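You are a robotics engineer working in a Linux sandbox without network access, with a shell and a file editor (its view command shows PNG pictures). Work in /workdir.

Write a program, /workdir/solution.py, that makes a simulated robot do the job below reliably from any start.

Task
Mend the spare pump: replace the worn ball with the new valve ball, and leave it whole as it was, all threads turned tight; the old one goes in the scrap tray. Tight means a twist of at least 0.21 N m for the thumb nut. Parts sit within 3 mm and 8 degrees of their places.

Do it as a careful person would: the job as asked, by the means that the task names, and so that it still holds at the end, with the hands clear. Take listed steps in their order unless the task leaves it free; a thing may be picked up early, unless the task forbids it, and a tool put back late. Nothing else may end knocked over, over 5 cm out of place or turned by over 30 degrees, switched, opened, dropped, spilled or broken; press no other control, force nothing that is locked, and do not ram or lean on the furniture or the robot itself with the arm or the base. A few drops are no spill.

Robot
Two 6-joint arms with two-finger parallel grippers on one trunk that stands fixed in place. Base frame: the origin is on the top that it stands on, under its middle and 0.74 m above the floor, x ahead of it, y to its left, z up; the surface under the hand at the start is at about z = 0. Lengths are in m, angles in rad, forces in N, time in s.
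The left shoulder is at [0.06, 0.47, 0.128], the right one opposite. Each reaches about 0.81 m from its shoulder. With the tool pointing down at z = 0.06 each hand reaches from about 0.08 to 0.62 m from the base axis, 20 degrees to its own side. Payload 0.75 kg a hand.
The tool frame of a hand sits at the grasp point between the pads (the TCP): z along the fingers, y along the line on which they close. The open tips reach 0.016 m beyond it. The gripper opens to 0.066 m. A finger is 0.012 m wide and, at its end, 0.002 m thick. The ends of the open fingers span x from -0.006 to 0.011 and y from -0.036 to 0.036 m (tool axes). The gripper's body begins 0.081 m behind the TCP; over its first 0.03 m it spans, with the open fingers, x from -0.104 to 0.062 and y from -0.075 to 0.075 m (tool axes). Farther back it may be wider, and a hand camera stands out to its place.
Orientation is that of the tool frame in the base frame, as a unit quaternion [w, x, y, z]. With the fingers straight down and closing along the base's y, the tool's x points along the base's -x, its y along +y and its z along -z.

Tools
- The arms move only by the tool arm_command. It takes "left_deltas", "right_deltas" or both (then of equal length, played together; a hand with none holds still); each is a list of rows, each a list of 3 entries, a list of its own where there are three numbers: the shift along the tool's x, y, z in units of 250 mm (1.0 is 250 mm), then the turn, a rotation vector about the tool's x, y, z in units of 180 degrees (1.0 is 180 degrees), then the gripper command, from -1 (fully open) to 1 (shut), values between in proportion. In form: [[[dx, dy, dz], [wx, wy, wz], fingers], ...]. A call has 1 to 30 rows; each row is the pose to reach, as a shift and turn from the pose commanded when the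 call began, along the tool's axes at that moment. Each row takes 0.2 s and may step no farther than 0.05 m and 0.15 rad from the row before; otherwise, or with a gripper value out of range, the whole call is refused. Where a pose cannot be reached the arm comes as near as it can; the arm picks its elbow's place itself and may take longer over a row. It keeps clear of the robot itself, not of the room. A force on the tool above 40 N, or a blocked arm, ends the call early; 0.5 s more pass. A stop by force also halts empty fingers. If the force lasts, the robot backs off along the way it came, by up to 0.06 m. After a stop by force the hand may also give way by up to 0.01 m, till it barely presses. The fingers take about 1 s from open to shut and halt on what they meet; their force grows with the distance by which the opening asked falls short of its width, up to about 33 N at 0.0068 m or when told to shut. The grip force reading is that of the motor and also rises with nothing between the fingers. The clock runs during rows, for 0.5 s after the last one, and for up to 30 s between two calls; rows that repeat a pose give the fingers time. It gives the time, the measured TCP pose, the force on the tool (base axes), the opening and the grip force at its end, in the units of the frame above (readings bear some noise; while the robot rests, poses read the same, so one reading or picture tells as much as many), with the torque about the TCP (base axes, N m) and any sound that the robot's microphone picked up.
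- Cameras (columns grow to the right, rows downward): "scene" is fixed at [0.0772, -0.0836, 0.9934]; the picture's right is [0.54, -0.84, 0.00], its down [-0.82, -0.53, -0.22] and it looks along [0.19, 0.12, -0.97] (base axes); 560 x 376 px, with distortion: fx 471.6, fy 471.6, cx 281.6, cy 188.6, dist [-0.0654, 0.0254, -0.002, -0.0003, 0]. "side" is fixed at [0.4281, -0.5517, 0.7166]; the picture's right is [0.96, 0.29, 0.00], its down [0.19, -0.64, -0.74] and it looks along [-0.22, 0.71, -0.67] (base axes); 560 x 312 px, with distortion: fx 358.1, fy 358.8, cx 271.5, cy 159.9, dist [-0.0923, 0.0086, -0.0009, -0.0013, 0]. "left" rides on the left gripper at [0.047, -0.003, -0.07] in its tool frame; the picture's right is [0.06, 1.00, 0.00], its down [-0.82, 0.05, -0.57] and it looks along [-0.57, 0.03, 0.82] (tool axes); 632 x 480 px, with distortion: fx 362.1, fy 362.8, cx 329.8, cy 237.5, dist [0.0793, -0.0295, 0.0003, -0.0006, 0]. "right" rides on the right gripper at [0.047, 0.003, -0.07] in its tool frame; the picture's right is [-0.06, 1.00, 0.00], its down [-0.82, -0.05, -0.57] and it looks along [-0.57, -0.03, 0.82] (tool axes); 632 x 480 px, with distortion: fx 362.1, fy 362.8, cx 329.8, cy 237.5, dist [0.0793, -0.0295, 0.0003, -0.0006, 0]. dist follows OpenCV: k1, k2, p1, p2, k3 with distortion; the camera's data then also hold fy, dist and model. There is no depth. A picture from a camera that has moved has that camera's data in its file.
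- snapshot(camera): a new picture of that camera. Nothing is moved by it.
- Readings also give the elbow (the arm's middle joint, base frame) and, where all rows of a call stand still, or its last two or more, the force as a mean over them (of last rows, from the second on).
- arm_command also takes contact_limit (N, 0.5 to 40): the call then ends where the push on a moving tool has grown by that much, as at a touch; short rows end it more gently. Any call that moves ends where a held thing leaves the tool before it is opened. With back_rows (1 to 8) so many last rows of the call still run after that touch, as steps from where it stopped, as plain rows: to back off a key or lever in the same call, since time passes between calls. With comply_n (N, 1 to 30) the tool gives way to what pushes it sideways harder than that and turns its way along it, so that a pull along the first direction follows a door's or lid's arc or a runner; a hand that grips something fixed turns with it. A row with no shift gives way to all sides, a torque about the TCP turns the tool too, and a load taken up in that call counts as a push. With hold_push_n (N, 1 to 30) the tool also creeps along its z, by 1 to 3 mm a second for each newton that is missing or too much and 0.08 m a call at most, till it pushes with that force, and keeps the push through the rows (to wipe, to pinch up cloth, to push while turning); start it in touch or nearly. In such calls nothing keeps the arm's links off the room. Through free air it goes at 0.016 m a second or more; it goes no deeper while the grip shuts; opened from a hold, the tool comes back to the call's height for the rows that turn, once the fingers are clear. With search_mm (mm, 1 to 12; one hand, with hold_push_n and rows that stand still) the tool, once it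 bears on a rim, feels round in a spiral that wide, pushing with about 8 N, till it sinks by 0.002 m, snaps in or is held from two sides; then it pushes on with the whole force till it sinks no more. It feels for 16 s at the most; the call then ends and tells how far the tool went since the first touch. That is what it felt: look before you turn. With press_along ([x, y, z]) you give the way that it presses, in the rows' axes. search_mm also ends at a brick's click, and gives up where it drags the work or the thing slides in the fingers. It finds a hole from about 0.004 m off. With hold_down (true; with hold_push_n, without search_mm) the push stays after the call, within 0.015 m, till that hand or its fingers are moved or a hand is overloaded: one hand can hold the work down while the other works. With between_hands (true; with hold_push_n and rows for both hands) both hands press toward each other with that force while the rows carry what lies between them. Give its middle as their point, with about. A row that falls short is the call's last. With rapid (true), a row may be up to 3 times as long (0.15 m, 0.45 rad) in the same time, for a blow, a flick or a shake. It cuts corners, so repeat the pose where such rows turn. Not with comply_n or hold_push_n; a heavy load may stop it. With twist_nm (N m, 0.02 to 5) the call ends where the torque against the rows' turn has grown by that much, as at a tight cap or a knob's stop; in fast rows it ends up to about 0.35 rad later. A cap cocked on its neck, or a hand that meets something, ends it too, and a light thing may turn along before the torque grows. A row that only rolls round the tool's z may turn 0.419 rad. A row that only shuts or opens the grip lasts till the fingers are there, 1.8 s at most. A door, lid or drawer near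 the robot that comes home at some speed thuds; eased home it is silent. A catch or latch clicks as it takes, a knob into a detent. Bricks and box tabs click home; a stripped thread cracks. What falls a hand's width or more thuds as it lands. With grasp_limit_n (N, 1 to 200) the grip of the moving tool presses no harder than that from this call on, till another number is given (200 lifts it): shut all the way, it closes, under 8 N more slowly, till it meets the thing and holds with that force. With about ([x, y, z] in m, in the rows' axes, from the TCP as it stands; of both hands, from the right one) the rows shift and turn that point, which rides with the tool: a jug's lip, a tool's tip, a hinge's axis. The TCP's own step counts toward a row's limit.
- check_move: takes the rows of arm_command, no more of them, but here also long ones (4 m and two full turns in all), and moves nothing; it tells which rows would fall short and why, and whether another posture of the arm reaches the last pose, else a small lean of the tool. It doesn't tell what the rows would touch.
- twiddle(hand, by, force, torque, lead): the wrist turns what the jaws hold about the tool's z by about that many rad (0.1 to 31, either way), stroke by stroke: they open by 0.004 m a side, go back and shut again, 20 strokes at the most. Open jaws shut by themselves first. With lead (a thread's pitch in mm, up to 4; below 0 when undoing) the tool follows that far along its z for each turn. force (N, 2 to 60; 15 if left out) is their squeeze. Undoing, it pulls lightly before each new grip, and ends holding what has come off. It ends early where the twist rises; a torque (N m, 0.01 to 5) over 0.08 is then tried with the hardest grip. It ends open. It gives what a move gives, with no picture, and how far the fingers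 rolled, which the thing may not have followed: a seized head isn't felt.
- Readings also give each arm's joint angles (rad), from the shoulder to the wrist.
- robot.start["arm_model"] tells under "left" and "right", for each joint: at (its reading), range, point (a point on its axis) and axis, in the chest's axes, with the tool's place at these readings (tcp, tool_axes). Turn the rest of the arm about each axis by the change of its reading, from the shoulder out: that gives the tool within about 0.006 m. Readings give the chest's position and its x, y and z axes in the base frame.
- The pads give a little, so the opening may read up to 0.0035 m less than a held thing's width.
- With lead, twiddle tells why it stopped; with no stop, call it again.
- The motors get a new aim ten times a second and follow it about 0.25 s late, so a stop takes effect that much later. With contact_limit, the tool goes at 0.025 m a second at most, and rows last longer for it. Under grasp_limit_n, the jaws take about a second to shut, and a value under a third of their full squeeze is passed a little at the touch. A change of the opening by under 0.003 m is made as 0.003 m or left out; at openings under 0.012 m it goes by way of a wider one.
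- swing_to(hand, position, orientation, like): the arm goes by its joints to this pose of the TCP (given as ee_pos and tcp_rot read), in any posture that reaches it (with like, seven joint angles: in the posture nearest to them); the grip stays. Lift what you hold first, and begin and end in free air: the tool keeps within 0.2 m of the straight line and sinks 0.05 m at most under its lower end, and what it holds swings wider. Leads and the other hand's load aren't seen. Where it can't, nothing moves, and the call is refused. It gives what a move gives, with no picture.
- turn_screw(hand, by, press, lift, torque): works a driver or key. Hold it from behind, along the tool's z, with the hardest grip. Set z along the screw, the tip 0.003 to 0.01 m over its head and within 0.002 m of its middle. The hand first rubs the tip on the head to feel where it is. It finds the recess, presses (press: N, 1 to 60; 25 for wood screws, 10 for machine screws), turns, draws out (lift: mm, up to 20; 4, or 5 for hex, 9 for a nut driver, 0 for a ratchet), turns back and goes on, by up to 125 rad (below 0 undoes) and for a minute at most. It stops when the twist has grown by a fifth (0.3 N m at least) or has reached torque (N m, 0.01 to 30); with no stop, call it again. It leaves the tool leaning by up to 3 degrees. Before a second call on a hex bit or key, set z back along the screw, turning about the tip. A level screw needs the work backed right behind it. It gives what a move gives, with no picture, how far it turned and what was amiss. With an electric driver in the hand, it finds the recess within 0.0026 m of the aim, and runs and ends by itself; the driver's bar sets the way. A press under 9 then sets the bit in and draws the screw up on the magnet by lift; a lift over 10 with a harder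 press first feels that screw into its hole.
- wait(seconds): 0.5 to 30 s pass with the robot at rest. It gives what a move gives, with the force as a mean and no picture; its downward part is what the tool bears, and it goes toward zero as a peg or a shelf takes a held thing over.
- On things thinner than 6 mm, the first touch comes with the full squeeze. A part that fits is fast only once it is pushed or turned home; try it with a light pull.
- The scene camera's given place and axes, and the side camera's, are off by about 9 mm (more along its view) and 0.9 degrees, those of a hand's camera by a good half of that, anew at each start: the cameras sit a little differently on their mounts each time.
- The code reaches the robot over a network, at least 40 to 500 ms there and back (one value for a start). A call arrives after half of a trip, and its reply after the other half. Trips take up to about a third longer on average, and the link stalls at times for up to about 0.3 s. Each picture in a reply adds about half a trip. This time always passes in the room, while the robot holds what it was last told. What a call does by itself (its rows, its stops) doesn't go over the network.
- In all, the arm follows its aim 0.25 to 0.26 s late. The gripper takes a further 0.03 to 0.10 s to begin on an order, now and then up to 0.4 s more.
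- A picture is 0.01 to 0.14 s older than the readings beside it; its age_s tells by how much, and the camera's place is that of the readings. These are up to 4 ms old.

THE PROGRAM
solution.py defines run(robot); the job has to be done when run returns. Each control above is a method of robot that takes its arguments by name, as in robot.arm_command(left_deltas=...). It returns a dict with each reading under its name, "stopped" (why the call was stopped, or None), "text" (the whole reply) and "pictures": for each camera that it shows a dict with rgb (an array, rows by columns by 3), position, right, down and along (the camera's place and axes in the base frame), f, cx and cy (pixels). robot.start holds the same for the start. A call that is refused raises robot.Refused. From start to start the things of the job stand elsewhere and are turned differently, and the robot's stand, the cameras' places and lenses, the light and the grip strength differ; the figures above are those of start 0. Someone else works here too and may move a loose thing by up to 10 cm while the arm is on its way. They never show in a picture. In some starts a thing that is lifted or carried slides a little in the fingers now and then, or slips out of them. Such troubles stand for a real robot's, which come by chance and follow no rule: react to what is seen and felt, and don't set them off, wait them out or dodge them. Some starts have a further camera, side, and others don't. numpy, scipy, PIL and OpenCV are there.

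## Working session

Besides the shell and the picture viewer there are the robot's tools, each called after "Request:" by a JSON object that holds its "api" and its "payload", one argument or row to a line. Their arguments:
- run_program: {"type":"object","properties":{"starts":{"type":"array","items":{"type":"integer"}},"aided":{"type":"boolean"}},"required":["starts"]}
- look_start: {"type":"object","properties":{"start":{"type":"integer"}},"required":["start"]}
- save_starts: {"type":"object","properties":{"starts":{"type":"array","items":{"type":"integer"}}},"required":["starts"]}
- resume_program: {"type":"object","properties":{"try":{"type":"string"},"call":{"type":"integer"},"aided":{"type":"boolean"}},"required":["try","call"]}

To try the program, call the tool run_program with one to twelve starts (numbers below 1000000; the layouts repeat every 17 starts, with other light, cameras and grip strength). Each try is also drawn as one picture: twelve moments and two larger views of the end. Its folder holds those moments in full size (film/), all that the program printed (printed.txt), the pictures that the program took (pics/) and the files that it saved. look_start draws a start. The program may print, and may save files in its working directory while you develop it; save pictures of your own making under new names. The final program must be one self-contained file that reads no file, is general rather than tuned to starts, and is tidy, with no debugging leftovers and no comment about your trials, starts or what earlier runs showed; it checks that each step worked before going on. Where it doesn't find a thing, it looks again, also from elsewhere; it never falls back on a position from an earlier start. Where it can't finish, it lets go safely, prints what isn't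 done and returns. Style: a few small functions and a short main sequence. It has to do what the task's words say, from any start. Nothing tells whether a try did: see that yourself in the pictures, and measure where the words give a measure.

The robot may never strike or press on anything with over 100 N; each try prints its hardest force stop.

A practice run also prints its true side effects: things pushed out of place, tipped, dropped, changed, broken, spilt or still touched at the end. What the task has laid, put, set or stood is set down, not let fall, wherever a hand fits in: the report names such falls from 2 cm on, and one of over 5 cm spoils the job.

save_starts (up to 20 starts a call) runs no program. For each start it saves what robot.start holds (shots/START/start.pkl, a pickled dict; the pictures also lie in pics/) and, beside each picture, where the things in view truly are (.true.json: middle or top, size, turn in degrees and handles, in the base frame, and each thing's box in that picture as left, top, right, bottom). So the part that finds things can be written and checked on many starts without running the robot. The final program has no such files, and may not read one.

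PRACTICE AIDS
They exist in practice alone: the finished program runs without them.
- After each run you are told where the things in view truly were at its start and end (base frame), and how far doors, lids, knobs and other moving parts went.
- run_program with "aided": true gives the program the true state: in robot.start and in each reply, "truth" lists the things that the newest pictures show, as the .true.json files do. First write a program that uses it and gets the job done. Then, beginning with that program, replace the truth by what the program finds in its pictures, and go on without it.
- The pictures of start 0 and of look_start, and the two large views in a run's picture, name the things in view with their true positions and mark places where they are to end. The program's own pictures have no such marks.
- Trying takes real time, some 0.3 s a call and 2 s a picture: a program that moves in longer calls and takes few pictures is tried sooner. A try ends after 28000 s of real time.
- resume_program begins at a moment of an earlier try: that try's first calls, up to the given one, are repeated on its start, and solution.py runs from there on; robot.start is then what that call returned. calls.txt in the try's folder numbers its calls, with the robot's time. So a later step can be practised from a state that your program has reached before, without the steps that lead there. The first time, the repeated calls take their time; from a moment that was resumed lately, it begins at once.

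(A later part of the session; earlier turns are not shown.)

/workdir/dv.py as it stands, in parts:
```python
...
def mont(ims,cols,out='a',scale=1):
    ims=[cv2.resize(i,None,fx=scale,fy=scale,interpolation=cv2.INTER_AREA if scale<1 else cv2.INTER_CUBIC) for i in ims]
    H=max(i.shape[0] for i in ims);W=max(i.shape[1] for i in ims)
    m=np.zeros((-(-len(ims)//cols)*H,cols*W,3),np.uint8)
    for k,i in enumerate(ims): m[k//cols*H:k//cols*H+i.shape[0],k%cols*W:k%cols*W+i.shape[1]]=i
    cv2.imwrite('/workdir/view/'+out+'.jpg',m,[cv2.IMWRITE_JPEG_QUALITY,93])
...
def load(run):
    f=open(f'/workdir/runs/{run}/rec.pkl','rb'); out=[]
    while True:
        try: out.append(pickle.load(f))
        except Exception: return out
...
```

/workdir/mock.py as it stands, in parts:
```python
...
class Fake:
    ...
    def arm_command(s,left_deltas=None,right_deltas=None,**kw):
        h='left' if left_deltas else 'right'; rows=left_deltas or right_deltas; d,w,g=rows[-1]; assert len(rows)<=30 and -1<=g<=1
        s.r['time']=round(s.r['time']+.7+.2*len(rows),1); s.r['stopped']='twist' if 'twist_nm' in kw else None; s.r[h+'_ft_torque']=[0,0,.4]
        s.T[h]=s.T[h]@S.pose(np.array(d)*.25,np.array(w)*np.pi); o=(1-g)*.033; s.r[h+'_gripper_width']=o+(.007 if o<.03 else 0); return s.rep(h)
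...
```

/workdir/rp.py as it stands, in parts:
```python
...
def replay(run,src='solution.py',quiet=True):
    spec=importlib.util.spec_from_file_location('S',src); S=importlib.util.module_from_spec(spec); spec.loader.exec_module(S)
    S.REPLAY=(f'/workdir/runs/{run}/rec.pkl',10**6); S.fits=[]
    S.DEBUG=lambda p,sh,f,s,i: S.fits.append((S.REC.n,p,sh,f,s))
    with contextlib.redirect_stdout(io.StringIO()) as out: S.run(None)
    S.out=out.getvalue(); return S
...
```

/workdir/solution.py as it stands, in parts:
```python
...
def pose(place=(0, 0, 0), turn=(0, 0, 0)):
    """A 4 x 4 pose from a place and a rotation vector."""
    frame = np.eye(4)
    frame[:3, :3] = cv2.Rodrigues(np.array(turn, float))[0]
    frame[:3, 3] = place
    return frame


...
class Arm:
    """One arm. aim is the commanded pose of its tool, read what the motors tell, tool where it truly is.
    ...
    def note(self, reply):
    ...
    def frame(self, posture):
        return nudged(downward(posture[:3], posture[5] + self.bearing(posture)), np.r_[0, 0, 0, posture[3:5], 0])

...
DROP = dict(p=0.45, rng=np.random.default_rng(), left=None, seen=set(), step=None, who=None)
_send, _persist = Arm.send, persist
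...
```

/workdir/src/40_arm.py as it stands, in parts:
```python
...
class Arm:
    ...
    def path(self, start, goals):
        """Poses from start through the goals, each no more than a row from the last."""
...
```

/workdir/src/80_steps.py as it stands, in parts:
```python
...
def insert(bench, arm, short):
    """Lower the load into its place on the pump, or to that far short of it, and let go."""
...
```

```bash
cd /workdir && cat src/80_steps.py dev/m1.py dev/drop.py mk.sh
```

```text
# ---------------------------------------------------------------- handling parts

def reach_for(bench, part, prices):
    """Bring the open fingers round a part, looking at it on the way; returns the arm."""
    for _ in range(4):
        arm, grasp, _ = hover(bench, part, prices)
        arm.move(backed(part.frame @ grasp, 0.035))
        if spot(bench, arm, part, 0.008):
            arm.settle(backed(part.frame @ grasp, 0.02), 2 * MM, 5 * MM, 6)
            arm.settle(backed(part.frame @ grasp, 0.008), 2 * MM, 5 * MM, 2)
            arm.settle(part.frame @ grasp, MM, 1.5 * MM, 7)
            if (part.fitted or spot(bench, arm, part, 0.005)) and size(arm.miss(part.frame @ grasp)[:3]) < 5 * MM:
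                return arm
        arm.move(backed(arm.tool, 0.06))
    raise Mishap(f"the hand does not get to the {part.name}")


def lift_off(arm, part):
    """Grip a part and draw it clear of the pump; False where it is held fast."""
    arm.grip(part.shut, grasp_limit_n=200)
    st(arm, 'grip')  #D
    if not arm.holding():
        raise Mishap(f"the fingers missed the {part.name}")
    arm.load, arm.hold, part.fitted = part, inv(arm.tool) @ part.frame, False
    if part.frame[2, 3] > DECK / 2 and not arm.lift(part.place[2, 3] + part.entry + 2 * MM - part.frame[2, 3]):
        arm.unload().fitted = True
    return not part.fitted


def pick_up(bench, part, prices):
    """Get a part into a hand, unless it is in one, and see how it is held; returns the arm."""
    if not bench.holder(part) and not lift_off(reach_for(bench, part, prices), part):
        raise Mishap(f"the {part.name} is stuck")
    check_hold(bench.holder(part))
    return bench.holder(part)


def let_go(arm):
    """Open the fingers round the load and draw back."""
    part = arm.unload()
    arm.nudge(UP * 2.5 * MM)
    arm.grip(part.open)
    st(arm, 'open')  #D
    arm.move(backed(arm.tool, 0.06))


def carry(bench, arm, frame, height):
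    """Take the load to a height above a pose; returns the pose as turned to suit the hand."""
    tool = bench.choose(arm.load, arm.load.placings(frame, arm.hold), {arm: 0})[1]
    bench.visit(arm, raised(tool, height))
    return tool @ arm.hold


def set_down(arm, frame):
    """Put the load down by touch at a pose just below it."""
    part, tool = arm.load, frame @ inv(arm.hold)
    arm.settle(raised(tool, 0.012), 3 * MM, 5 * MM, 3)
    if not arm.lower(raised(tool, -0.025)):
        raise Mishap(f"nothing bears the {part.name}")
    let_go(arm)
    part.frame = pose((*part.frame[:2, 3], part.bottom(frame) - part.bottom(np.eye(4))), UP * heading(part.frame))


def free_place(bench, part, arms=None, helpers=()):
    """The arm and the pose on the bare table that suit a part best; any helpers have to reach it too."""
    arms = arms or [arm for arm, price in bench.prices(part, bench.pump @ part.place).items() if price < 3]
    room, manifold, best = bench.room, bench.manifold, []
    if manifold.fitted and part is not manifold:
        kept = free_place(bench, manifold)[1]
        room = np.minimum(room, MANIFOLD[0].at(kept).distances(GRID))
    for yaw in np.radians(np.arange(-90, 91, 15)) if part is manifold else [0]:
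        end = np.int32(np.round(np.array([np.cos(yaw), -np.sin(yaw)]) * 21 * (part is manifold)))
        line = cv2.line(np.zeros((43, 43), np.uint8), (21 - end).tolist(), (21 + end).tolist(), 1)
        spare = cv2.erode(room, line) - (0.055 if part is manifold else 0.045)
        for arm in arms:
            spans = np.array([size(GRID[..., :2] - each.shoulder[:2]) for each in (arm, *helpers)])
            score = (np.minimum(3 * spare, 0.2 * spare).clip(max=0.006)
                     - 0.07 * size(GRID - bench.pump[:3, 3] - (0, arm.sign * 0.2, 0))
                     - (np.abs(spans - 0.38) - 0.12).clip(0).max(0) * (0.3 if helpers else 1)
                     - 0.004 * abs(yaw) - 0.1 * size(arm.shoulder - apply(bench.pump, part.place[:3, 3])))
            best.append((score.max(), arm, pose(GRID.reshape(-1, 3)[score.argmax()], UP * yaw)))
            best[-1] += (spare.ravel()[score.argmax()],)  #D
    say('free', part.name, [(e[1].side, e[2][:2, 3], round(np.degrees(heading(e[2]))), round(e[3], 3)) for e in [max(best, key=lambda entry: entry[0])]])  #D
    arm, frame = max(best, key=lambda entry: entry[0])[1:3]
    return arm, raised(frame, -part.bottom(frame))


def park(bench, arm, helpers=()):
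    """Stand the load on a free place on the table."""
    part = arm.load
    frame = carry(bench, arm, free_place(bench, part, [arm], helpers)[1], 0.035)
    check_hold(arm)
    set_down(arm, frame)
    if part.lost or not spot(bench, arm, part, 0.03):
        raise Mishap(f"the {part.name} does not stand where it was put")
    take_stock(bench)


def fetch(bench, part, frame):
    """Get a part straight into a hand that can put it at a pose; returns the arm."""
    prices = bench.prices(part, frame)
    for _ in range(3):
        arm = pick_up(bench, part, prices)
        if prices[arm] < DEAR and arm.holds_straight():
            return arm
        park(bench, arm, bench.arms if prices[arm] >= DEAR else ())
    raise Mishap(f"no hand gets a good grip on the {part.name}")


def take_off(bench, part):
    """Take a part off the pump and stand it on the table."""
    if part.shape is NUT and part.fitted:
        unscrew(bench, part)
    park(bench, pick_up(bench, part, bench.favour(free_place(bench, part)[0])))


def scrap(bench, ball):
    """Lay a ball in the scrap tray."""
    for _ in range(4):
        if not (ball.fitted or bench.holder(ball)) and red_round(hover(bench, ball)[2], ball.frame, 11):
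            return
        bench.tray = look_round(bench, find_tray, "scrap tray")
        target = raised(bench.tray, 4 * MM + BALL_RADIUS)
        arm = fetch(bench, ball, target)
        frame = carry(bench, arm, target, 0.045)
        if red_round(check_hold(arm).without(ball.solids()), frame, 40):
            set_down(arm, frame)
    raise Mishap(f"the {ball.name} is not in the scrap tray")


def line_up(bench, arm):
    """Bring the load just above its place on the pump; returns the pose that it is to have there.

    The manifold hides the pump from the hand's camera, so it is held a little aside for the first look.
    """
    part = arm.load
    frame = carry(bench, arm, bench.pump @ part.place, part.entry + 0.028 + 4 * MM * part.weight)
    if part.shape is MANIFOLD:
        arm.nudge(arm.tool[:3, 0] * (-0.028, -0.028, 0))
    bench.sight(arm, check_hold(arm), (0.004, 0.03))
    for height in (0.015, 0.006):
        goal = raised(frame, part.entry + height) @ inv(arm.hold)
        if not arm.holds_straight():
            break
        arm.nudge(arm.miss(goal) * (1, 1, 0, 1, 1, 1))
        arm.lower(goal)
        with contextlib.suppress(Mishap):
            bench.sight(arm, check_hold(arm), (0.002, 0.01))
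        cmp('held', bench, part, arm.tool @ arm.hold)  #D
    if not arm.holds_straight():
        raise Mishap(f"the {part.name} has shifted in the fingers")
    return frame


def insert(bench, arm, short):
    """Lower the load into its place on the pump, or to that far short of it, and let go."""
    part, frame = arm.load, line_up(bench, arm)
    arm.lower(raised(frame, short - 0.008) @ inv(arm.hold))
    for feel in (False, True, True, None):
        if (arm.tool @ arm.hold)[2, 3] < frame[2, 3] + short + 2.8 * MM:
            return let_go(arm)
        if feel:
            arm.send(np.zeros((5, 6)), hold_push_n=5, search_mm=4)
        check_hold(arm)
        cmp('stuck', bench, part, arm.tool @ arm.hold)  #D
    raise Mishap(f"the {part.name} does not go into its place")


def inspect(bench, part, short):
    """See that a part sits in its place, or no more than that far short of it."""
    hover(bench, part, bench.favour(min(bench.arms, key=lambda arm: size(gap(arm.tool, part.frame)[:3]))))
    off = gap(bench.pump @ part.place, part.frame)
    part.fitted = bool(part.fitted and size(off[:2]) < 2.2 * MM and off[2] < short + 3.5 * MM
                       and angle(part.frame[:3, 2], UP) < 0.06)
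    if not part.fitted:
        raise Mishap(f"the {part.name} does not sit in its place")


def put_on(bench, part, short=0.0):
    """Bring a part to its place on the pump, or that far short of it."""
    if not part.fitted:
        insert(bench, fetch(bench, part, bench.pump @ part.place), short)
        part.frame, part.fitted, part.lost = raised(bench.pump @ part.place, short), True, False
    inspect(bench, part, short)


# ---------------------------------------------------------------- the nuts

def stroke(arm, nut, way, squeeze, **options):
    """Turn a nut by the wrist's whole range: off (way 1) or on (way -1)."""
    arm.grip(nut.width + 10 * MM)
    miss = apply(nut.frame, UP * (nut.waist + PAD)) - arm.tool[:3, 3]
    st(arm, 'loose ' + str((miss * 1000).round(1)))  #D
    if size(miss * (1, 1, 0.5)) > MM:
        arm.nudge(miss / 2)
    arm.roll_to(-way * ROLL)
    if arm.stopped:
        raise Mishap(f"the hand cannot turn round the {nut.name}")
    arm.grip(nut.shut, grasp_limit_n=squeeze)
    arm.roll_to(way * ROLL, way * PITCH * UP, **options)
    st(arm, 'stroke')  #D
    height = nut.frame[2, 3] + (arm.posture(arm.read)[5] + way * ROLL) / (2 * np.pi) * PITCH
    nut.frame[2, 3] = np.clip(height, nut.place[2, 3], nut.place[2, 3] + THREAD)


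def unscrew(bench, nut):
    """Turn a nut till it lifts off its stud."""
    arm = reach_for(bench, nut, bench.favour(bench.arms[bench.nuts.index(nut)]))
    for _ in range(12):
        stroke(arm, nut, 1, 200)
        if nut.frame[2, 3] - nut.place[2, 3] > THREAD - 0.6 * MM and lift_off(arm, nut):
            return
    raise Mishap(f"the {nut.name} does not come off")


def tighten(arm, nut):
    """Turn a nut on in small steps with the hardest grip; True once the twist is well above what counts as tight."""
    arm.grip(nut.width + 10 * MM)
    arm.roll_to(0.5)
    arm.grip(nut.shut, grasp_limit_n=200)
    twists = [0.0]
    for _ in range(20):
        arm.roll_to(arm.posture(arm.aim)[5] - 0.03)
        twists.append(arm.torque[2])
        if np.mean(twists[-2:]) > 1.7 * TIGHT or len(twists) > 8 and max(twists) < TIGHT / 2:
            break
    say('tight', np.array(twists))  #D
    return np.convolve(twists, (0.5, 0.5)).max() > 1.35 * TIGHT


def screw_on(bench, nut):
    """Set a nut on its stud, run it down with a light grip and turn it tight."""
    put_on(bench, nut, THREAD)
    arm = reach_for(bench, nut, bench.favour(bench.arms[bench.nuts.index(nut)]))
    for _ in range(11):
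        stroke(arm, nut, -1, 10 + 5 * bench.attempt, twist_nm=0.1)
        if arm.stopped and tighten(arm, nut):
            break
    else:
        raise Mishap(f"the {nut.name} does not get tight")
    arm.grip(nut.open)
    arm.move(backed(arm.tool, 0.06))
    inspect(bench, nut, THREAD)
    if nut.frame[2, 3] > nut.place[2, 3] + 0.55 * THREAD:
        take_off(bench, nut)
        raise Mishap(f"the {nut.name} jammed before it was home")


# ---------------------------------------------------------------- the job

def withdraw(bench):
    """Open the fingers that hold no load and take the arms out of the way."""
    for arm in bench.arms:
        if not arm.load and arm.holding():
            arm.grip(min(WIDE, arm.width + 12 * MM))
    bench.make_way()


def persist(bench, step, part):
    """Do a step, starting it afresh after a mishap."""
    for attempt in range(8):
        bench.attempt = attempt
        try:
            if attempt:
                withdraw(bench)
            return step(bench, part)
        except (Mishap, bench.robot.Refused) as mishap:
            print(f"Mishap: {mishap}.")
            say('MISHAP', mishap)  #D
    raise Trouble("a step failed again and again")


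def clear_hands(bench):
    """Put down whatever is still held and withdraw."""
    for arm in bench.arms:
        with contextlib.suppress(Trouble, bench.robot.Refused):
            if arm.load:
                park(bench, arm)
    with contextlib.suppress(Trouble, bench.robot.Refused):
        withdraw(bench)


def run(robot):
    bench = Bench(robot)
    cage = bench.cages[0]
    steps = [(find, bench.new_ball), *((take_off, nut) for nut in bench.nuts), (take_off, bench.manifold),
             (single_out, bench.worn_ball), (take_off, cage), (scrap, bench.worn_ball),
             (put_on, bench.new_ball), (put_on, cage), (put_on, bench.manifold),
             *((screw_on, nut) for nut in (*bench.nuts, bench.nuts[0]))]
    try:
        while steps:
            persist(bench, *steps[0])
            steps.pop(0)
        print("The pump is mended.")
    except (Trouble, robot.Refused) as trouble:
        undone = "; ".join(f"{step.__name__.replace('_', ' ')} the {part.name}" for step, part in steps)
        print(f"Stopped: {trouble}. Not done: {undone}.")
    clear_hands(bench)


DROP = dict(p=0.45, rng=np.random.default_rng(), left=None, seen=set(), step=None, who=None)
_send, _persist = Arm.send, persist
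def persist(bench, step, part):
    DROP['left'] = None
    if DROP['rng'].random() < DROP['p'] and (DROP['who'] is None or any(w in part.name for w in DROP['who'])):
        DROP['left'] = int(DROP['rng'].integers(4, 18) if part.fitted else DROP['rng'].integers(1, 9))
    return _persist(bench, step, part)
def send(self, changes, **options):
    if self.load and DROP['left'] is not None and not options:
        if DROP['left'] < len(changes) and (len(changes) > 1 or self.load.frame[2, 3] > self.load.place[2, 3] + 0.014):
            j = max(0, DROP['left']); DROP['left'] = None
            ch = (list(changes) + [changes[-1]] * 3)[:j + 3]
            rows = [[list(c[:3] / 0.25), list(c[3:] / np.pi), 1 - 2 * (self.opening if k < j - 1 else self.load.width + .005) / WIDE] for k, c in enumerate(ch)]
            self.note(self.robot.arm_command(**{self.side + "_deltas": rows}))
            say('DROP', self.load.name, (self.aim @ pose(ch[j][:3]) @ self.hold)[:3, 3].round(3))
            self.aim = self.aim @ pose(ch[-1][:3], ch[-1][3:])
            return _send(self, [np.zeros(6)])
        DROP['left'] -= len(changes)
    _send(self, changes, **options)
Arm.send = send
#!/bin/bash
# mk.sh main.py [rec path] [calls]
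( cat src/[0-8]*.py $1; if [ -n "$2" ]; then echo "REPLAY=('/workdir/runs/$2/rec.pkl',$3)"; else echo "REPLAY=()"; fi; cat dev/rec.py ) > solution.py
python3 -m py_compile solution.py; date
```

```bash
cd /workdir && cat dev/rec.py rp.py dv.py ed.py sm.sh lg.sh t18.py t13.py t17.py t16.py; ls runs | tail -40; nproc
```

```text
import pickle, os, time, traceback, zlib
np.set_printoptions(precision=4, suppress=True, linewidth=200)
def v(x,n=1): return ','.join(f'{a:.{n}f}' for a in x)
def g6(d): return f"{v(d[:3]*1000)} {v(np.degrees(d[3:]))}"
class Rec:
    def __init__(s, robot, replay=None, upto=0):
        s.robot=robot; s.Refused=getattr(robot,'Refused',KeyError); s.n=0; s.t=0; s.old=[]; s.upto=upto
        if replay:
            f=open(replay,'rb')
            while True:
                try: s.old.append(pickle.load(f))
                except EOFError: break
        s.start=s.old[0] if s.old else robot.start
        s.f=open('rec.pkl' if robot else os.devnull,'wb'); pickle.dump(s.start,s.f); s.truth=s.start.get('truth')
    def __getattr__(s,name):
        def call(**kw):
            s.n+=1
            if s.n<=s.upto:
                n0,kw0,r=s.old[s.n]
                assert n0==name,(s.n,n0,name)
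            else:
                try: r=getattr(s.robot,name)(**kw)
                except s.Refused as e:
                    s.n-=1; print('REFUSED',name,e); raise
            pickle.dump((name,kw,r),s.f); s.f.flush()
            s.t=r.get('time',s.t)
            if 'truth' in r: s.truth=r['truth']
            if name!='snapshot':
                extra=[l for l in r['text'].split('\n') if not l.startswith(('left_','right_','chest','time','left joints','right joints','truth'))]
                if extra and s.n>s.upto*bool(s.robot): say(name,extra)
            return r
        return call
def say(*a):
    print(f'#{REC.n} {REC.t}',*a,file=LOGF,flush=True)
_run=run
def run(robot):
    global REC,LOGF
    LOGF=open('log.txt','w') if robot else None
    REC=Rec(robot,*REPLAY); t=time.time()
    try: _run(REC)
    except Exception: say(traceback.format_exc()); print(traceback.format_exc().split("\n")[-2])
    print('wall',round(time.time()-t),'cpu',round(time.process_time()), time.strftime('%X'))

def DEBUG(picture,shape,found,share,information): say('fit',len(shape),round(float(share),2))
def st(a,tag=''): say(tag,a.side[0],f'z{a.tool[2,3]*1000:.1f}','lag',v(gap(a.aim,a.read)[:3]*1000,0),'f',v(a.force,0),'tq',a.torque[2],'w',round(a.width*1000,1))
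def tr(*names): say([(t['name'],t['centre'],t['yaw'],t['tilt']) for t in REC.truth or [] if 'centre' in t and any(n in t['name'] for n in names)])
def cmp(tag,bench,part,frame):
    if frame is None: return say(tag,part.name,'NOT SEEN')
    rel=inv(bench.pump)@frame; txt=f"{(rel[:3,3]*1000).round(1)} tilt {np.degrees(rel[:2,2]).round(1)} yaw {np.degrees(heading(rel)):.1f}"
    if REC.truth:
        c=[t for t in REC.start['truth'] if t['name']=='manifold'][0]['centre']; c=np.array([c[0],c[1],0])
        T=[(np.array(t['centre'])-c,t['tilt']) for t in REC.truth if 'centre' in t and part.name.split()[-1]==t['name'].split()[-1]]
        if T: t=min(T,key=lambda t:size(t[0]-rel[:3,3])); txt+=f" true {(t[0]*1000).round()} {t[1]}"
    say(tag,part.name,txt)
"""rp.py run [from-call] : replay a run offline with solution.py; collects fits"""
import sys,pickle,numpy as np,importlib.util,os,io,contextlib
from dv import load,draw,mont,cv2
def replay(run,src='solution.py',quiet=True):
    spec=importlib.util.spec_from_file_location('S',src); S=importlib.util.module_from_spec(spec); spec.loader.exec_module(S)
    S.REPLAY=(f'/workdir/runs/{run}/rec.pkl',10**6); S.fits=[]
    S.DEBUG=lambda p,sh,f,s,i: S.fits.append((S.REC.n,p,sh,f,s))
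    with contextlib.redirect_stdout(io.StringIO()) as out: S.run(None)
    S.out=out.getvalue(); return S
def show(fits,cols=3,scale=1,crop=None):
    ims=[]
    for n,p,sh,f,s in fits:
        im=draw(p,[(sh,f)] if f is not None else [],scale,True)
        if crop: im=im[int(crop[1]*scale):int(crop[3]*scale),int(crop[0]*scale):int(crop[2]*scale)].copy()
        cv2.putText(im,f'{n} {s:.2f}',(5,25),0,.8,(0,255,255),2); ims.append(im)
    mont(ims,cols)
import glob,pickle,time,sys,os
for f in sorted(glob.glob('/workdir/src/[0-8]*.py')): exec(compile(open(f).read(),f,'exec'))
np.set_printoptions(precision=4, suppress=True, linewidth=200)
def nominal(side):
    s=1 if side=='left' else -1
    return pose((0.047,-0.0029*s,-0.07),(0,0,-0.06*s))@pose(turn=(0,-np.radians(35),0))@pose(turn=(0,0,np.pi/2))
def T_of(p,R):
    T=np.eye(4);T[:3,:3]=R;T[:3,3]=p;return T
def draw(pic,items,scale=1,mask=False):
    im=cv2.resize(pic.rgb[...,::-1].clip(0,255).astype(np.uint8),None,fx=scale,fy=scale,interpolation=cv2.INTER_CUBIC)
    for k,(shape,seen) in enumerate(items):
        e=outline(shape,inv(seen)[:3,3]) if isinstance(shape,list) else shape
        for u,v in traced(pic,*e,seen)[1]: cv2.circle(im,(int(round(((u+.5)*scale-.5)*4)),int(round(((v+.5)*scale-.5)*4))),4,[(0,0,255),(255,0,255),(0,255,0),(255,255,0)][k%4],-1,cv2.LINE_AA,2)
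    if mask: cv2.drawContours(im,[(c*scale).astype(np.int32) for c in cv2.findContours(pic.blind,cv2.RETR_LIST,cv2.CHAIN_APPROX_SIMPLE)[0]],-1,(0,255,255),1)
    return im
def mont(ims,cols,out='a',scale=1):
    ims=[cv2.resize(i,None,fx=scale,fy=scale,interpolation=cv2.INTER_AREA if scale<1 else cv2.INTER_CUBIC) for i in ims]
    H=max(i.shape[0] for i in ims);W=max(i.shape[1] for i in ims)
    m=np.zeros((-(-len(ims)//cols)*H,cols*W,3),np.uint8)
    for k,i in enumerate(ims): m[k//cols*H:k//cols*H+i.shape[0],k%cols*W:k%cols*W+i.shape[1]]=i
    cv2.imwrite('/workdir/view/'+out+'.jpg',m,[cv2.IMWRITE_JPEG_QUALITY,93])
def g6(d): return f"{(d[:3]*1000).round(1)}mm {np.degrees(d[3:]).round(2)}deg"
def load(run):
    f=open(f'/workdir/runs/{run}/rec.pkl','rb'); out=[]
    while True:
        try: out.append(pickle.load(f))
        except Exception: return out
def snaps(R,cam): return [(i,r[2]['pictures'][cam]) for i,r in enumerate(R) if i and r[0]=='snapshot' and cam in r[2]['pictures']]
def DEBUG(*a): pass
import glob
def rep(a,b,n=1):
    hits=[f for f in glob.glob('/workdir/src/*.py') if a in open(f).read()]
    assert len(hits)==1,(hits,a); s=open(hits[0]).read(); assert s.count(a)==n,(s.count(a),a); open(hits[0],'w').write(s.replace(a,b))
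def fn(name,new):
    """replace a whole def (by name) with new text"""
    import ast
    hits=[]
    for f in glob.glob('/workdir/src/*.py'):
        for node in ast.walk(ast.parse(open(f).read())):
            if isinstance(node,(ast.FunctionDef,ast.ClassDef)) and node.name==name: hits.append((f,node))
    assert len(hits)==1,(name,hits); f,node=hits[0]; L=open(f).read().split('\n')
    L[node.lineno-1:node.end_lineno]=new.strip('\n').split('\n'); open(f,'w').write('\n'.join(L))
#!/bin/bash
# summary of runs (at most 9 lines each)
for r in "$@"; do python3 - $r <<'P'
import re,sys,numpy as np
L=open(sys.argv[1]+'/log.txt').read().split('\n'); fits=[];stuck=[];tight=[];mf=(0,'');out=[];miss=0
for l in L:
    w=l.split()
    if len(w)<3: continue
    t=re.sub(r'\s+',' ',w[0]+' '+' '.join(w[2:])).replace('[ ','[')
    m=re.search(r' f (-?\d+),(-?\d+),(-?\d+)',l)
    if m: mf=max(mf,(round(np.linalg.norm(list(map(int,m.groups())))),t[:110]))
    if w[2]=='fit': fits.append((w[0],int(w[3]),float(w[4])))
    elif w[2]=='hold':
        d=np.array(w[3].split(','),float); a=np.array(w[4].split(','),float)
        if np.linalg.norm(d)>4.5 or np.linalg.norm(a)>4: out.append(t.split('[')[0])
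    elif w[2]=='found' and 'NOT' in l: miss+=1
    elif w[2] in('MISHAP','found','Traceback','DROP'): out.append(t[:110])
    elif w[2]=='stuck': stuck.append(w[0]+w[3])
    elif w[2]=='tight':
        x=np.array(re.findall(r'-?\d\.\d*',l.split('tight')[1]),float); tight.append(float(x.max()))
    elif w[2]=='red' and not float(w[4])>.9: out.append(t)
    elif w[2] in('arm_command','swing_to'):
        x=[a for a in eval(l[l.index('['):]) if not re.search('torque grew|so far|since the first touch|it sank|left the tool',a)]
        x=[a for a in x if 'leant' in a or not a.endswith(' N')]
        if x: out.append((w[0]+' '+'; '.join(x))[:130])
best={}
for n,k,s in fits: best[n,k]=max(best.get((n,k),0),s)
print('==',sys.argv[1][5:],'low',*[f'{n}/{k}:{s}' for (n,k),s in best.items() if s<.66][:6],'F',mf[0],'tight',*tight,'stuck',*stuck,'misses',miss)
for o in out[:9]: print('  ',o)
P
done
#!/bin/bash
# lg.sh run from to [exclude-regex]
awk -v a=$2 -v b=$3 '{n=substr($1,2)+0; if(n>=a&&n<=b){$2="";print}}' runs/$1/log.txt | grep -vE "N.\]$|${4:-zzzz}" | sed 's/  */ /g; s/\[ /[/g' | cut -c1-${5:-330}
from dv import *
ims=[]
for a in sys.argv[1:]:
    r,ns=a.split(':'); R=load(r)
    for n in map(int,ns.split(',')):
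        d=list(R[n][2]['pictures'].values())[0]
        im=np.asarray(d['rgb'])[:280,170:490,::-1].copy(); cv2.putText(im,r[-3:]+' '+str(n),(5,270),0,.6,(0,255,255),1); ims.append(im)
mont(ims,4,'a',1.15)
from rp import *
fits=[]
for a in sys.argv[1:]:
    run,ns=a.split(':'); S=replay(run,f'runs/{run}/solution.py')
    for nk in ns.split(','):
        n,k=map(int,nk.split('/')); fits.append(max([f for f in S.fits if f[0]==n and len(f[2])==k],key=lambda f:f[4]))
show(fits,3,.8)
from rp import *
# collect (picture, fitted pose, truth tilt) for cage fits
out=[]
for run in ('015_start129','015_start130','015_start127','015_start118'):
    R=load(run); import re
    L=open(f'runs/{run}/log.txt').read()
    print(run,[(int(n),int(t)) for n,t in re.findall(r'#(\d+) \S+ spot cage .*true.*\] (\d+)',L)])
from dv import *
import glob,re
for r in sys.argv[1:]:
    r=r.replace('runs/',''); L=open(f'runs/{r}/log.txt').read()
    if 'slipped' not in L: continue
    R=load(r); drops={int(n)+1 for n in re.findall(r'#(\d+) \S+ DROP (?!detour)',L)}
    grips=[int(n) for n in re.findall(r'#(\d+) \S+ grip',L)]
    for n,name in re.findall(r'#(\d+) \S+ MISHAP the (.*) slipped',L):
        n=int(n)
        if n in drops: continue
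        g=max(k for k in grips if k<n); h='left' if 'left_deltas' in R[n][1] else 'right'
        print(r,n,name,'grip#',grips.index(g),'t',R[n][2]['time'],'dt',round(R[n][2]['time']-R[g][2]['time'],1),'moved',np.round(np.subtract(R[n][2][h+'_ee_pos'],R[g][2][h+'_ee_pos']),3),str(R[n][2]['stopped'])[:17])
010_start15
010_start5
011_start0
011_start13
011_start15
011_start5
012_start1
012_start13
012_start5
012_start7
013_start104
013_start105
013_start106
013_start108
013_start110
013_start111
013_start112
013_start113
014_start114
014_start115
014_start116
014_start117
014_start118
014_start119
014_start120
014_start121
014_start122
014_start123
014_start124
014_start126
015_start106
015_start117
015_start118
015_start121
015_start126
015_start127
015_start128
015_start129
015_start130
015_start131
2
```

```bash
cd /workdir && cat t10.py && python3 t17.py && python3 t10.py 015_start129:398,432,464 015_start130:240,436,493
```

```text
from dv import *
ims=[]
for a in sys.argv[1:]:
    r,ns=a.split(':'); R=load(r)
    for n in map(int,ns.split(',')):
        d=list(R[n][2]['pictures'].values())[0]
        im=np.asarray(d['rgb'])[...,::-1].copy(); cv2.putText(im,r+' '+str(n),(5,30),0,.8,(0,255,255),2); ims.append(im)
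mont(ims,4 if len(ims)>6 else 3 if len(ims)>4 else 2,'a',.6 if len(ims)>6 else .75 if len(ims)>4 else 1)
015_start129 [(201, 0), (203, 0), (205, 0), (230, 0), (342, 0), (344, 0), (349, 0), (366, 0), (368, 0), (376, 0), (401, 90), (403, 90), (410, 90), (434, 180), (436, 180), (442, 180), (468, 90), (470, 90)]
015_start130 [(207, 0), (209, 0), (211, 0), (242, 90), (244, 90), (250, 90), (272, 90), (274, 90), (284, 90), (301, 0), (421, 0), (423, 0), (428, 0), (438, 180), (440, 180), (453, 180), (457, 180), (459, 180), (471, 180), (496, 90), (498, 90), (505, 90), (528, 90), (530, 90), (535, 90), (538, 90), (540, 90), (546, 90), (561, 180), (566, 180), (568, 180), (583, 180), (585, 180), (591, 180), (616, 90), (618, 90), (625, 90), (642, 180), (646, 180), (648, 180), (653, 180), (681, 180), (683, 180), (688, 180), (717, 90), (719, 90), (725, 90), (741, 0), (745, 0), (747, 0), (752, 0), (784, 0)]
015_start127 [(265, 0), (267, 0), (269, 0), (289, 0), (291, 0), (297, 0), (321, 90), (323, 90), (328, 90), (351, 180), (353, 180), (359, 180), (383, 90), (385, 90), (392, 90), (409, 0), (472, 0), (474, 0), (483, 0), (495, 0), (544, 90), (546, 90), (555, 90), (571, 0), (576, 0), (578, 0), (583, 0), (612, 0)]
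015_start118 [(184, 0), (186, 0), (188, 0), (214, 0), (328, 0), (330, 0), (334, 0), (345, 180), (347, 180), (354, 180), (376, 90), (378, 90), (384, 90), (399, 0), (405, 0), (407, 0), (412, 0), (442, 0)]
```

View /workdir/view/a.jpg

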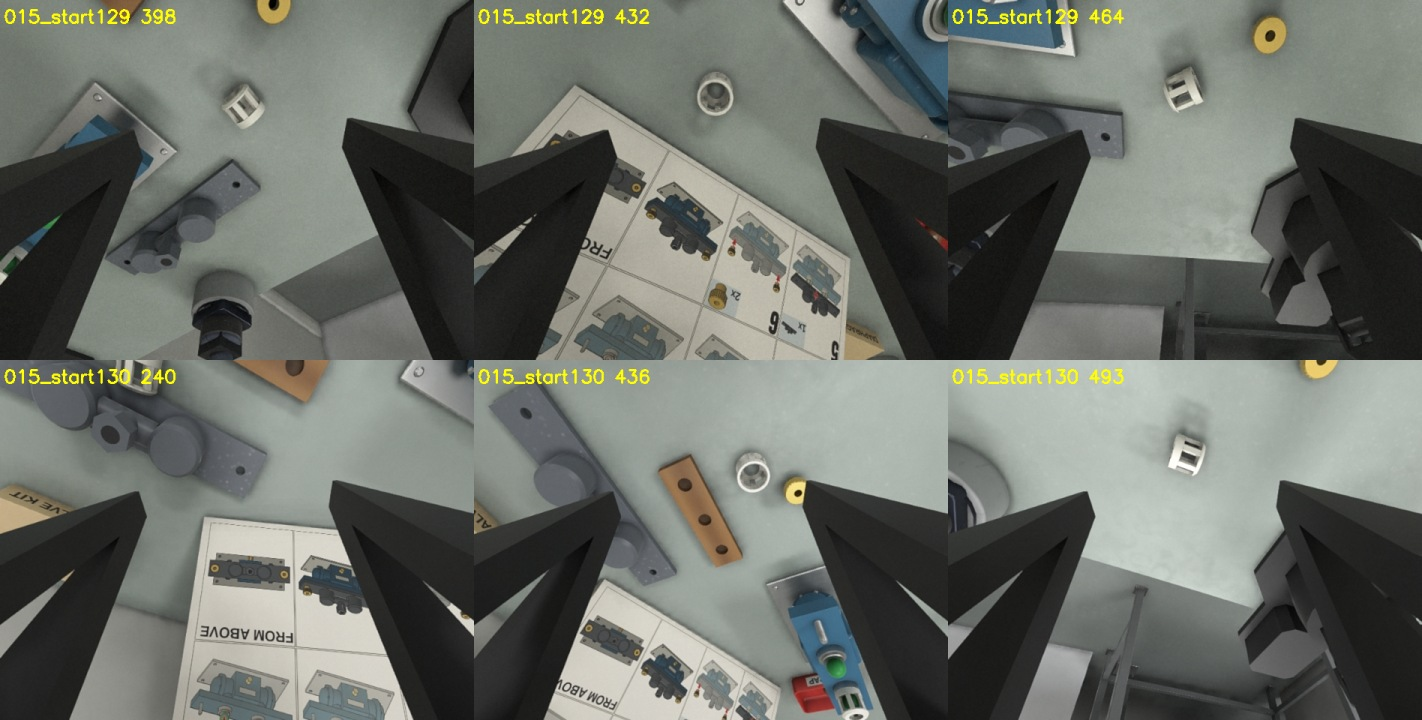

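```bash
cd /workdir && cat > t19.py <<'E'
from rp import *
# cache cage-related pictures (with frames) from stress runs
import re
out={}
for run in ('015_start129','015_start130','015_start127','015_start118'):
    S=replay(run,f'runs/{run}/solution.py')
    R=load(run)
    for n,p,sh,f,s in S.fits:
        if sh is S.CAGE and f is not None:
            k=(run,n)
            if k not in out or out[k]['share']<s:
                tr=[t for t in R[n][2].get('truth',[]) if 'cage' in t['name']]
                out[k]=dict(data=list(R[n][2]['pictures'].values())[0],frame=p.frame,blind=p.blind,cast=p.cast,seen=f,share=s,truth=tr)
    print(run,len(out),flush=True)
pickle.dump(out,open('cache_cage.pkl','wb'))
E
time python3 t19.py
```

```text
015_start129 0
015_start130 0
015_start127 0
015_start118 0
real	0m22.564s
user	0m26.772s
sys	0m1.393s
```

```bash
cd /workdir && cat > t20.py <<'E'
from dv import *
ims=[]
for a in sys.argv[2:]:
    r,ns=a.split(':'); R=load(r)
    for n in map(int,ns.split(',')):
        d=list(R[n][2]['pictures'].values())[0]
        x0,y0,x1,y1=map(int,sys.argv[1].split(','))
        im=np.asarray(d['rgb'])[y0:y1,x0:x1,::-1].copy(); im=cv2.resize(im,None,fx=1.6,fy=1.6,interpolation=cv2.INTER_CUBIC); cv2.putText(im,r[-3:]+' '+str(n),(5,20),0,.6,(0,255,255),1); ims.append(im)
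mont(ims,3,'a',1)
E
python3 t20.py 180,60,480,330 015_start129:410,442 015_start130:250,284,505,625; python3 - <<'E'
import sys; sys.path.insert(0,'/workdir')
from dv import *
R=load('015_start129'); print([t for t in R[410][2]['truth'] if 'cage' in t['name']])
E
```

```text
[{'name': 'ball cage', 'centre': [0.285, 0.005, 0.111], 'size': [0.034, 0.034, 0.03], 'yaw': -90.0, 'tilt': 0, 'foot_top_z': [0.096, 0.126]}, {'name': 'ball cage', 'centre': [0.227, -0.245, 0.017], 'size': [0.034, 0.034, 0.03], 'yaw': -92.0, 'tilt': 90, 'foot_top_z': [-0.005, 0.039]}]
```

View /workdir/view/a.jpg

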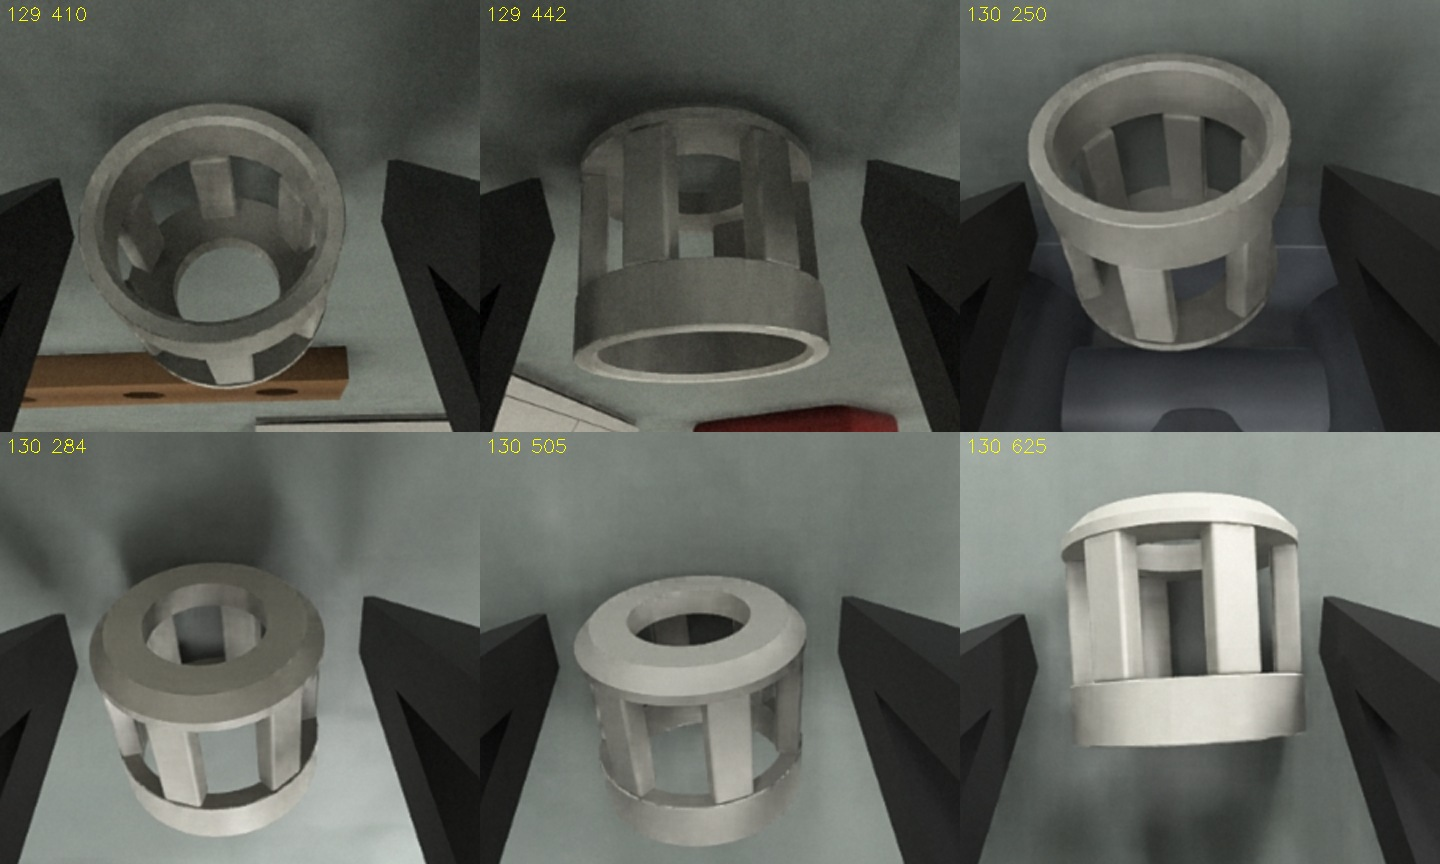

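```bash
cd /workdir && cat > t19.py <<'E'
"""collect search/spot pictures of (stress) runs with bench state -> cache/<run>.pkl"""
from rp import *
import re
os.makedirs('cache',exist_ok=True)
def collect(run):
    spec=importlib.util.spec_from_file_location('S',f'runs/{run}/solution.py'); S=importlib.util.module_from_spec(spec); spec.loader.exec_module(S)
    S.REPLAY=(f'/workdir/runs/{run}/rec.pkl',10**6); S.DEBUG=lambda *a:None
    L=open(f'runs/{run}/log.txt').read(); drops={int(n) for n in re.findall(r'#(\d+) \S+ DROP (?!detour)',L)}
    if hasattr(S,'_send'):
        def send(self,changes,**o):
            if S.REC.n+1 in drops:
                rows=list(S.REC.old[S.REC.n+1][1].values())[0]; self.note(self.robot.arm_command())
                self.aim=self.aim@S.pose(np.array(rows[-1][0])*.25,np.array(rows[-1][1])*np.pi)
                return S._send(self,[np.zeros(6)])
            S._send(self,changes,**o)
        S.Arm.send=send
    out=[]
    def state(kind,bench,picture,part,**k):
        out.append(dict(kind=kind,run=run,n=S.REC.n,data=list(S.REC.old[S.REC.n][2]['pictures'].values())[0],frame=picture.frame,blind=np.packbits(picture.blind>0),cast=picture.cast,part=bench.parts.index(part),
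            parts=[dict(frame=p.frame.copy(),place=p.place.copy(),fitted=p.fitted,lost=p.lost) for p in bench.parts],things={a:getattr(bench,a) for a in('pump','tray','rest','leaflet')},truth=S.REC.truth,truth0=S.REC.start['truth'],**k))
    rec=S.recognise; B=[]
    def recognise(bench,picture,part,*a):
        state('rec',bench,picture,part,hints=a[0] if a else []); r=rec(bench,picture,part,*a); out[-1]['result']=r; return r
    S.recognise=recognise
    sp,me=S.spot,S.measure
    def spot(bench,*a):
        B.append(bench)
        try: return sp(bench,*a)
        finally: B.pop()
    def measure(picture,part,frame,*a):
        r=me(picture,part,frame,*a)
        if B: state('spot',B[0],picture,part,result=r)
        return r
    S.spot,S.measure=spot,measure
    with contextlib.redirect_stdout(io.StringIO()) as o: S.run(None)
    print(run,len(out),S.REC.n,len(S.REC.old)-1,o.getvalue().split('\n')[-3][:100],flush=True)
    pickle.dump(out,open(f'cache/{run}.pkl','wb'))
for r in sys.argv[1:]: collect(r.replace('runs/',''))
E
export OMP_NUM_THREADS=1 OPENBLAS_NUM_THREADS=1; time (ls -d runs/015* runs/014_start117 runs/014_start118 runs/014_start126 runs/013_start106 runs/013_start111 | xargs -P2 -n1 python3 t19.py); df -h . | tail -1
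```

```text
013_start106 37 416 415 IndexError: list index out of range
013_start111 63 694 694 The pump is mended.
014_start118 3 88 88 #88 156.9 swing_to ['hardest press of base, trunk or arm so far: 60 N', 'stops so far: 8']
014_start117 30 226 226 #226 366.4 arm_command ['the left upper arm leant on something, up to 26 N', 'hardest press of base,
014_start126 32 410 410 #410 509.7 swing_to ['hardest press of base, trunk or arm so far: 68 N', 'stops so far: 7']
015_start106 83 769 769 The pump is mended.
015_start117 116 784 784 #784 1258.7 arm_command ['stops so far: 1, the hardest at 40 N']
015_start118 94 844 844 The pump is mended.
015_start121 48 383 383 #383 612.6 swing_to ['stops so far: 4, the hardest at 54 N']
015_start126 61 329 329 #329 540.5 swing_to ['stops so far: 4, the hardest at 52 N']
015_start128 46 266 266 Stopped: the manifold is nowhere to be seen. Not done: take off the manifold; single out the worn ba
015_start127 117 954 954 The pump is mended.
015_start129 59 481 481 Stopped: a step failed again and again. Not done: put on the cage; put on the manifold; screw on the
015_start131 11 111 111 #111 211.7 swing_to ['stops so far: 5, the hardest at 47 N']
015_start130 126 1068 1068 The pump is mended.
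/dev/vda        252G  7.5G   74G  10% /
real	6m56.574s
user	12m20.191s
sys	0m20.250s
```

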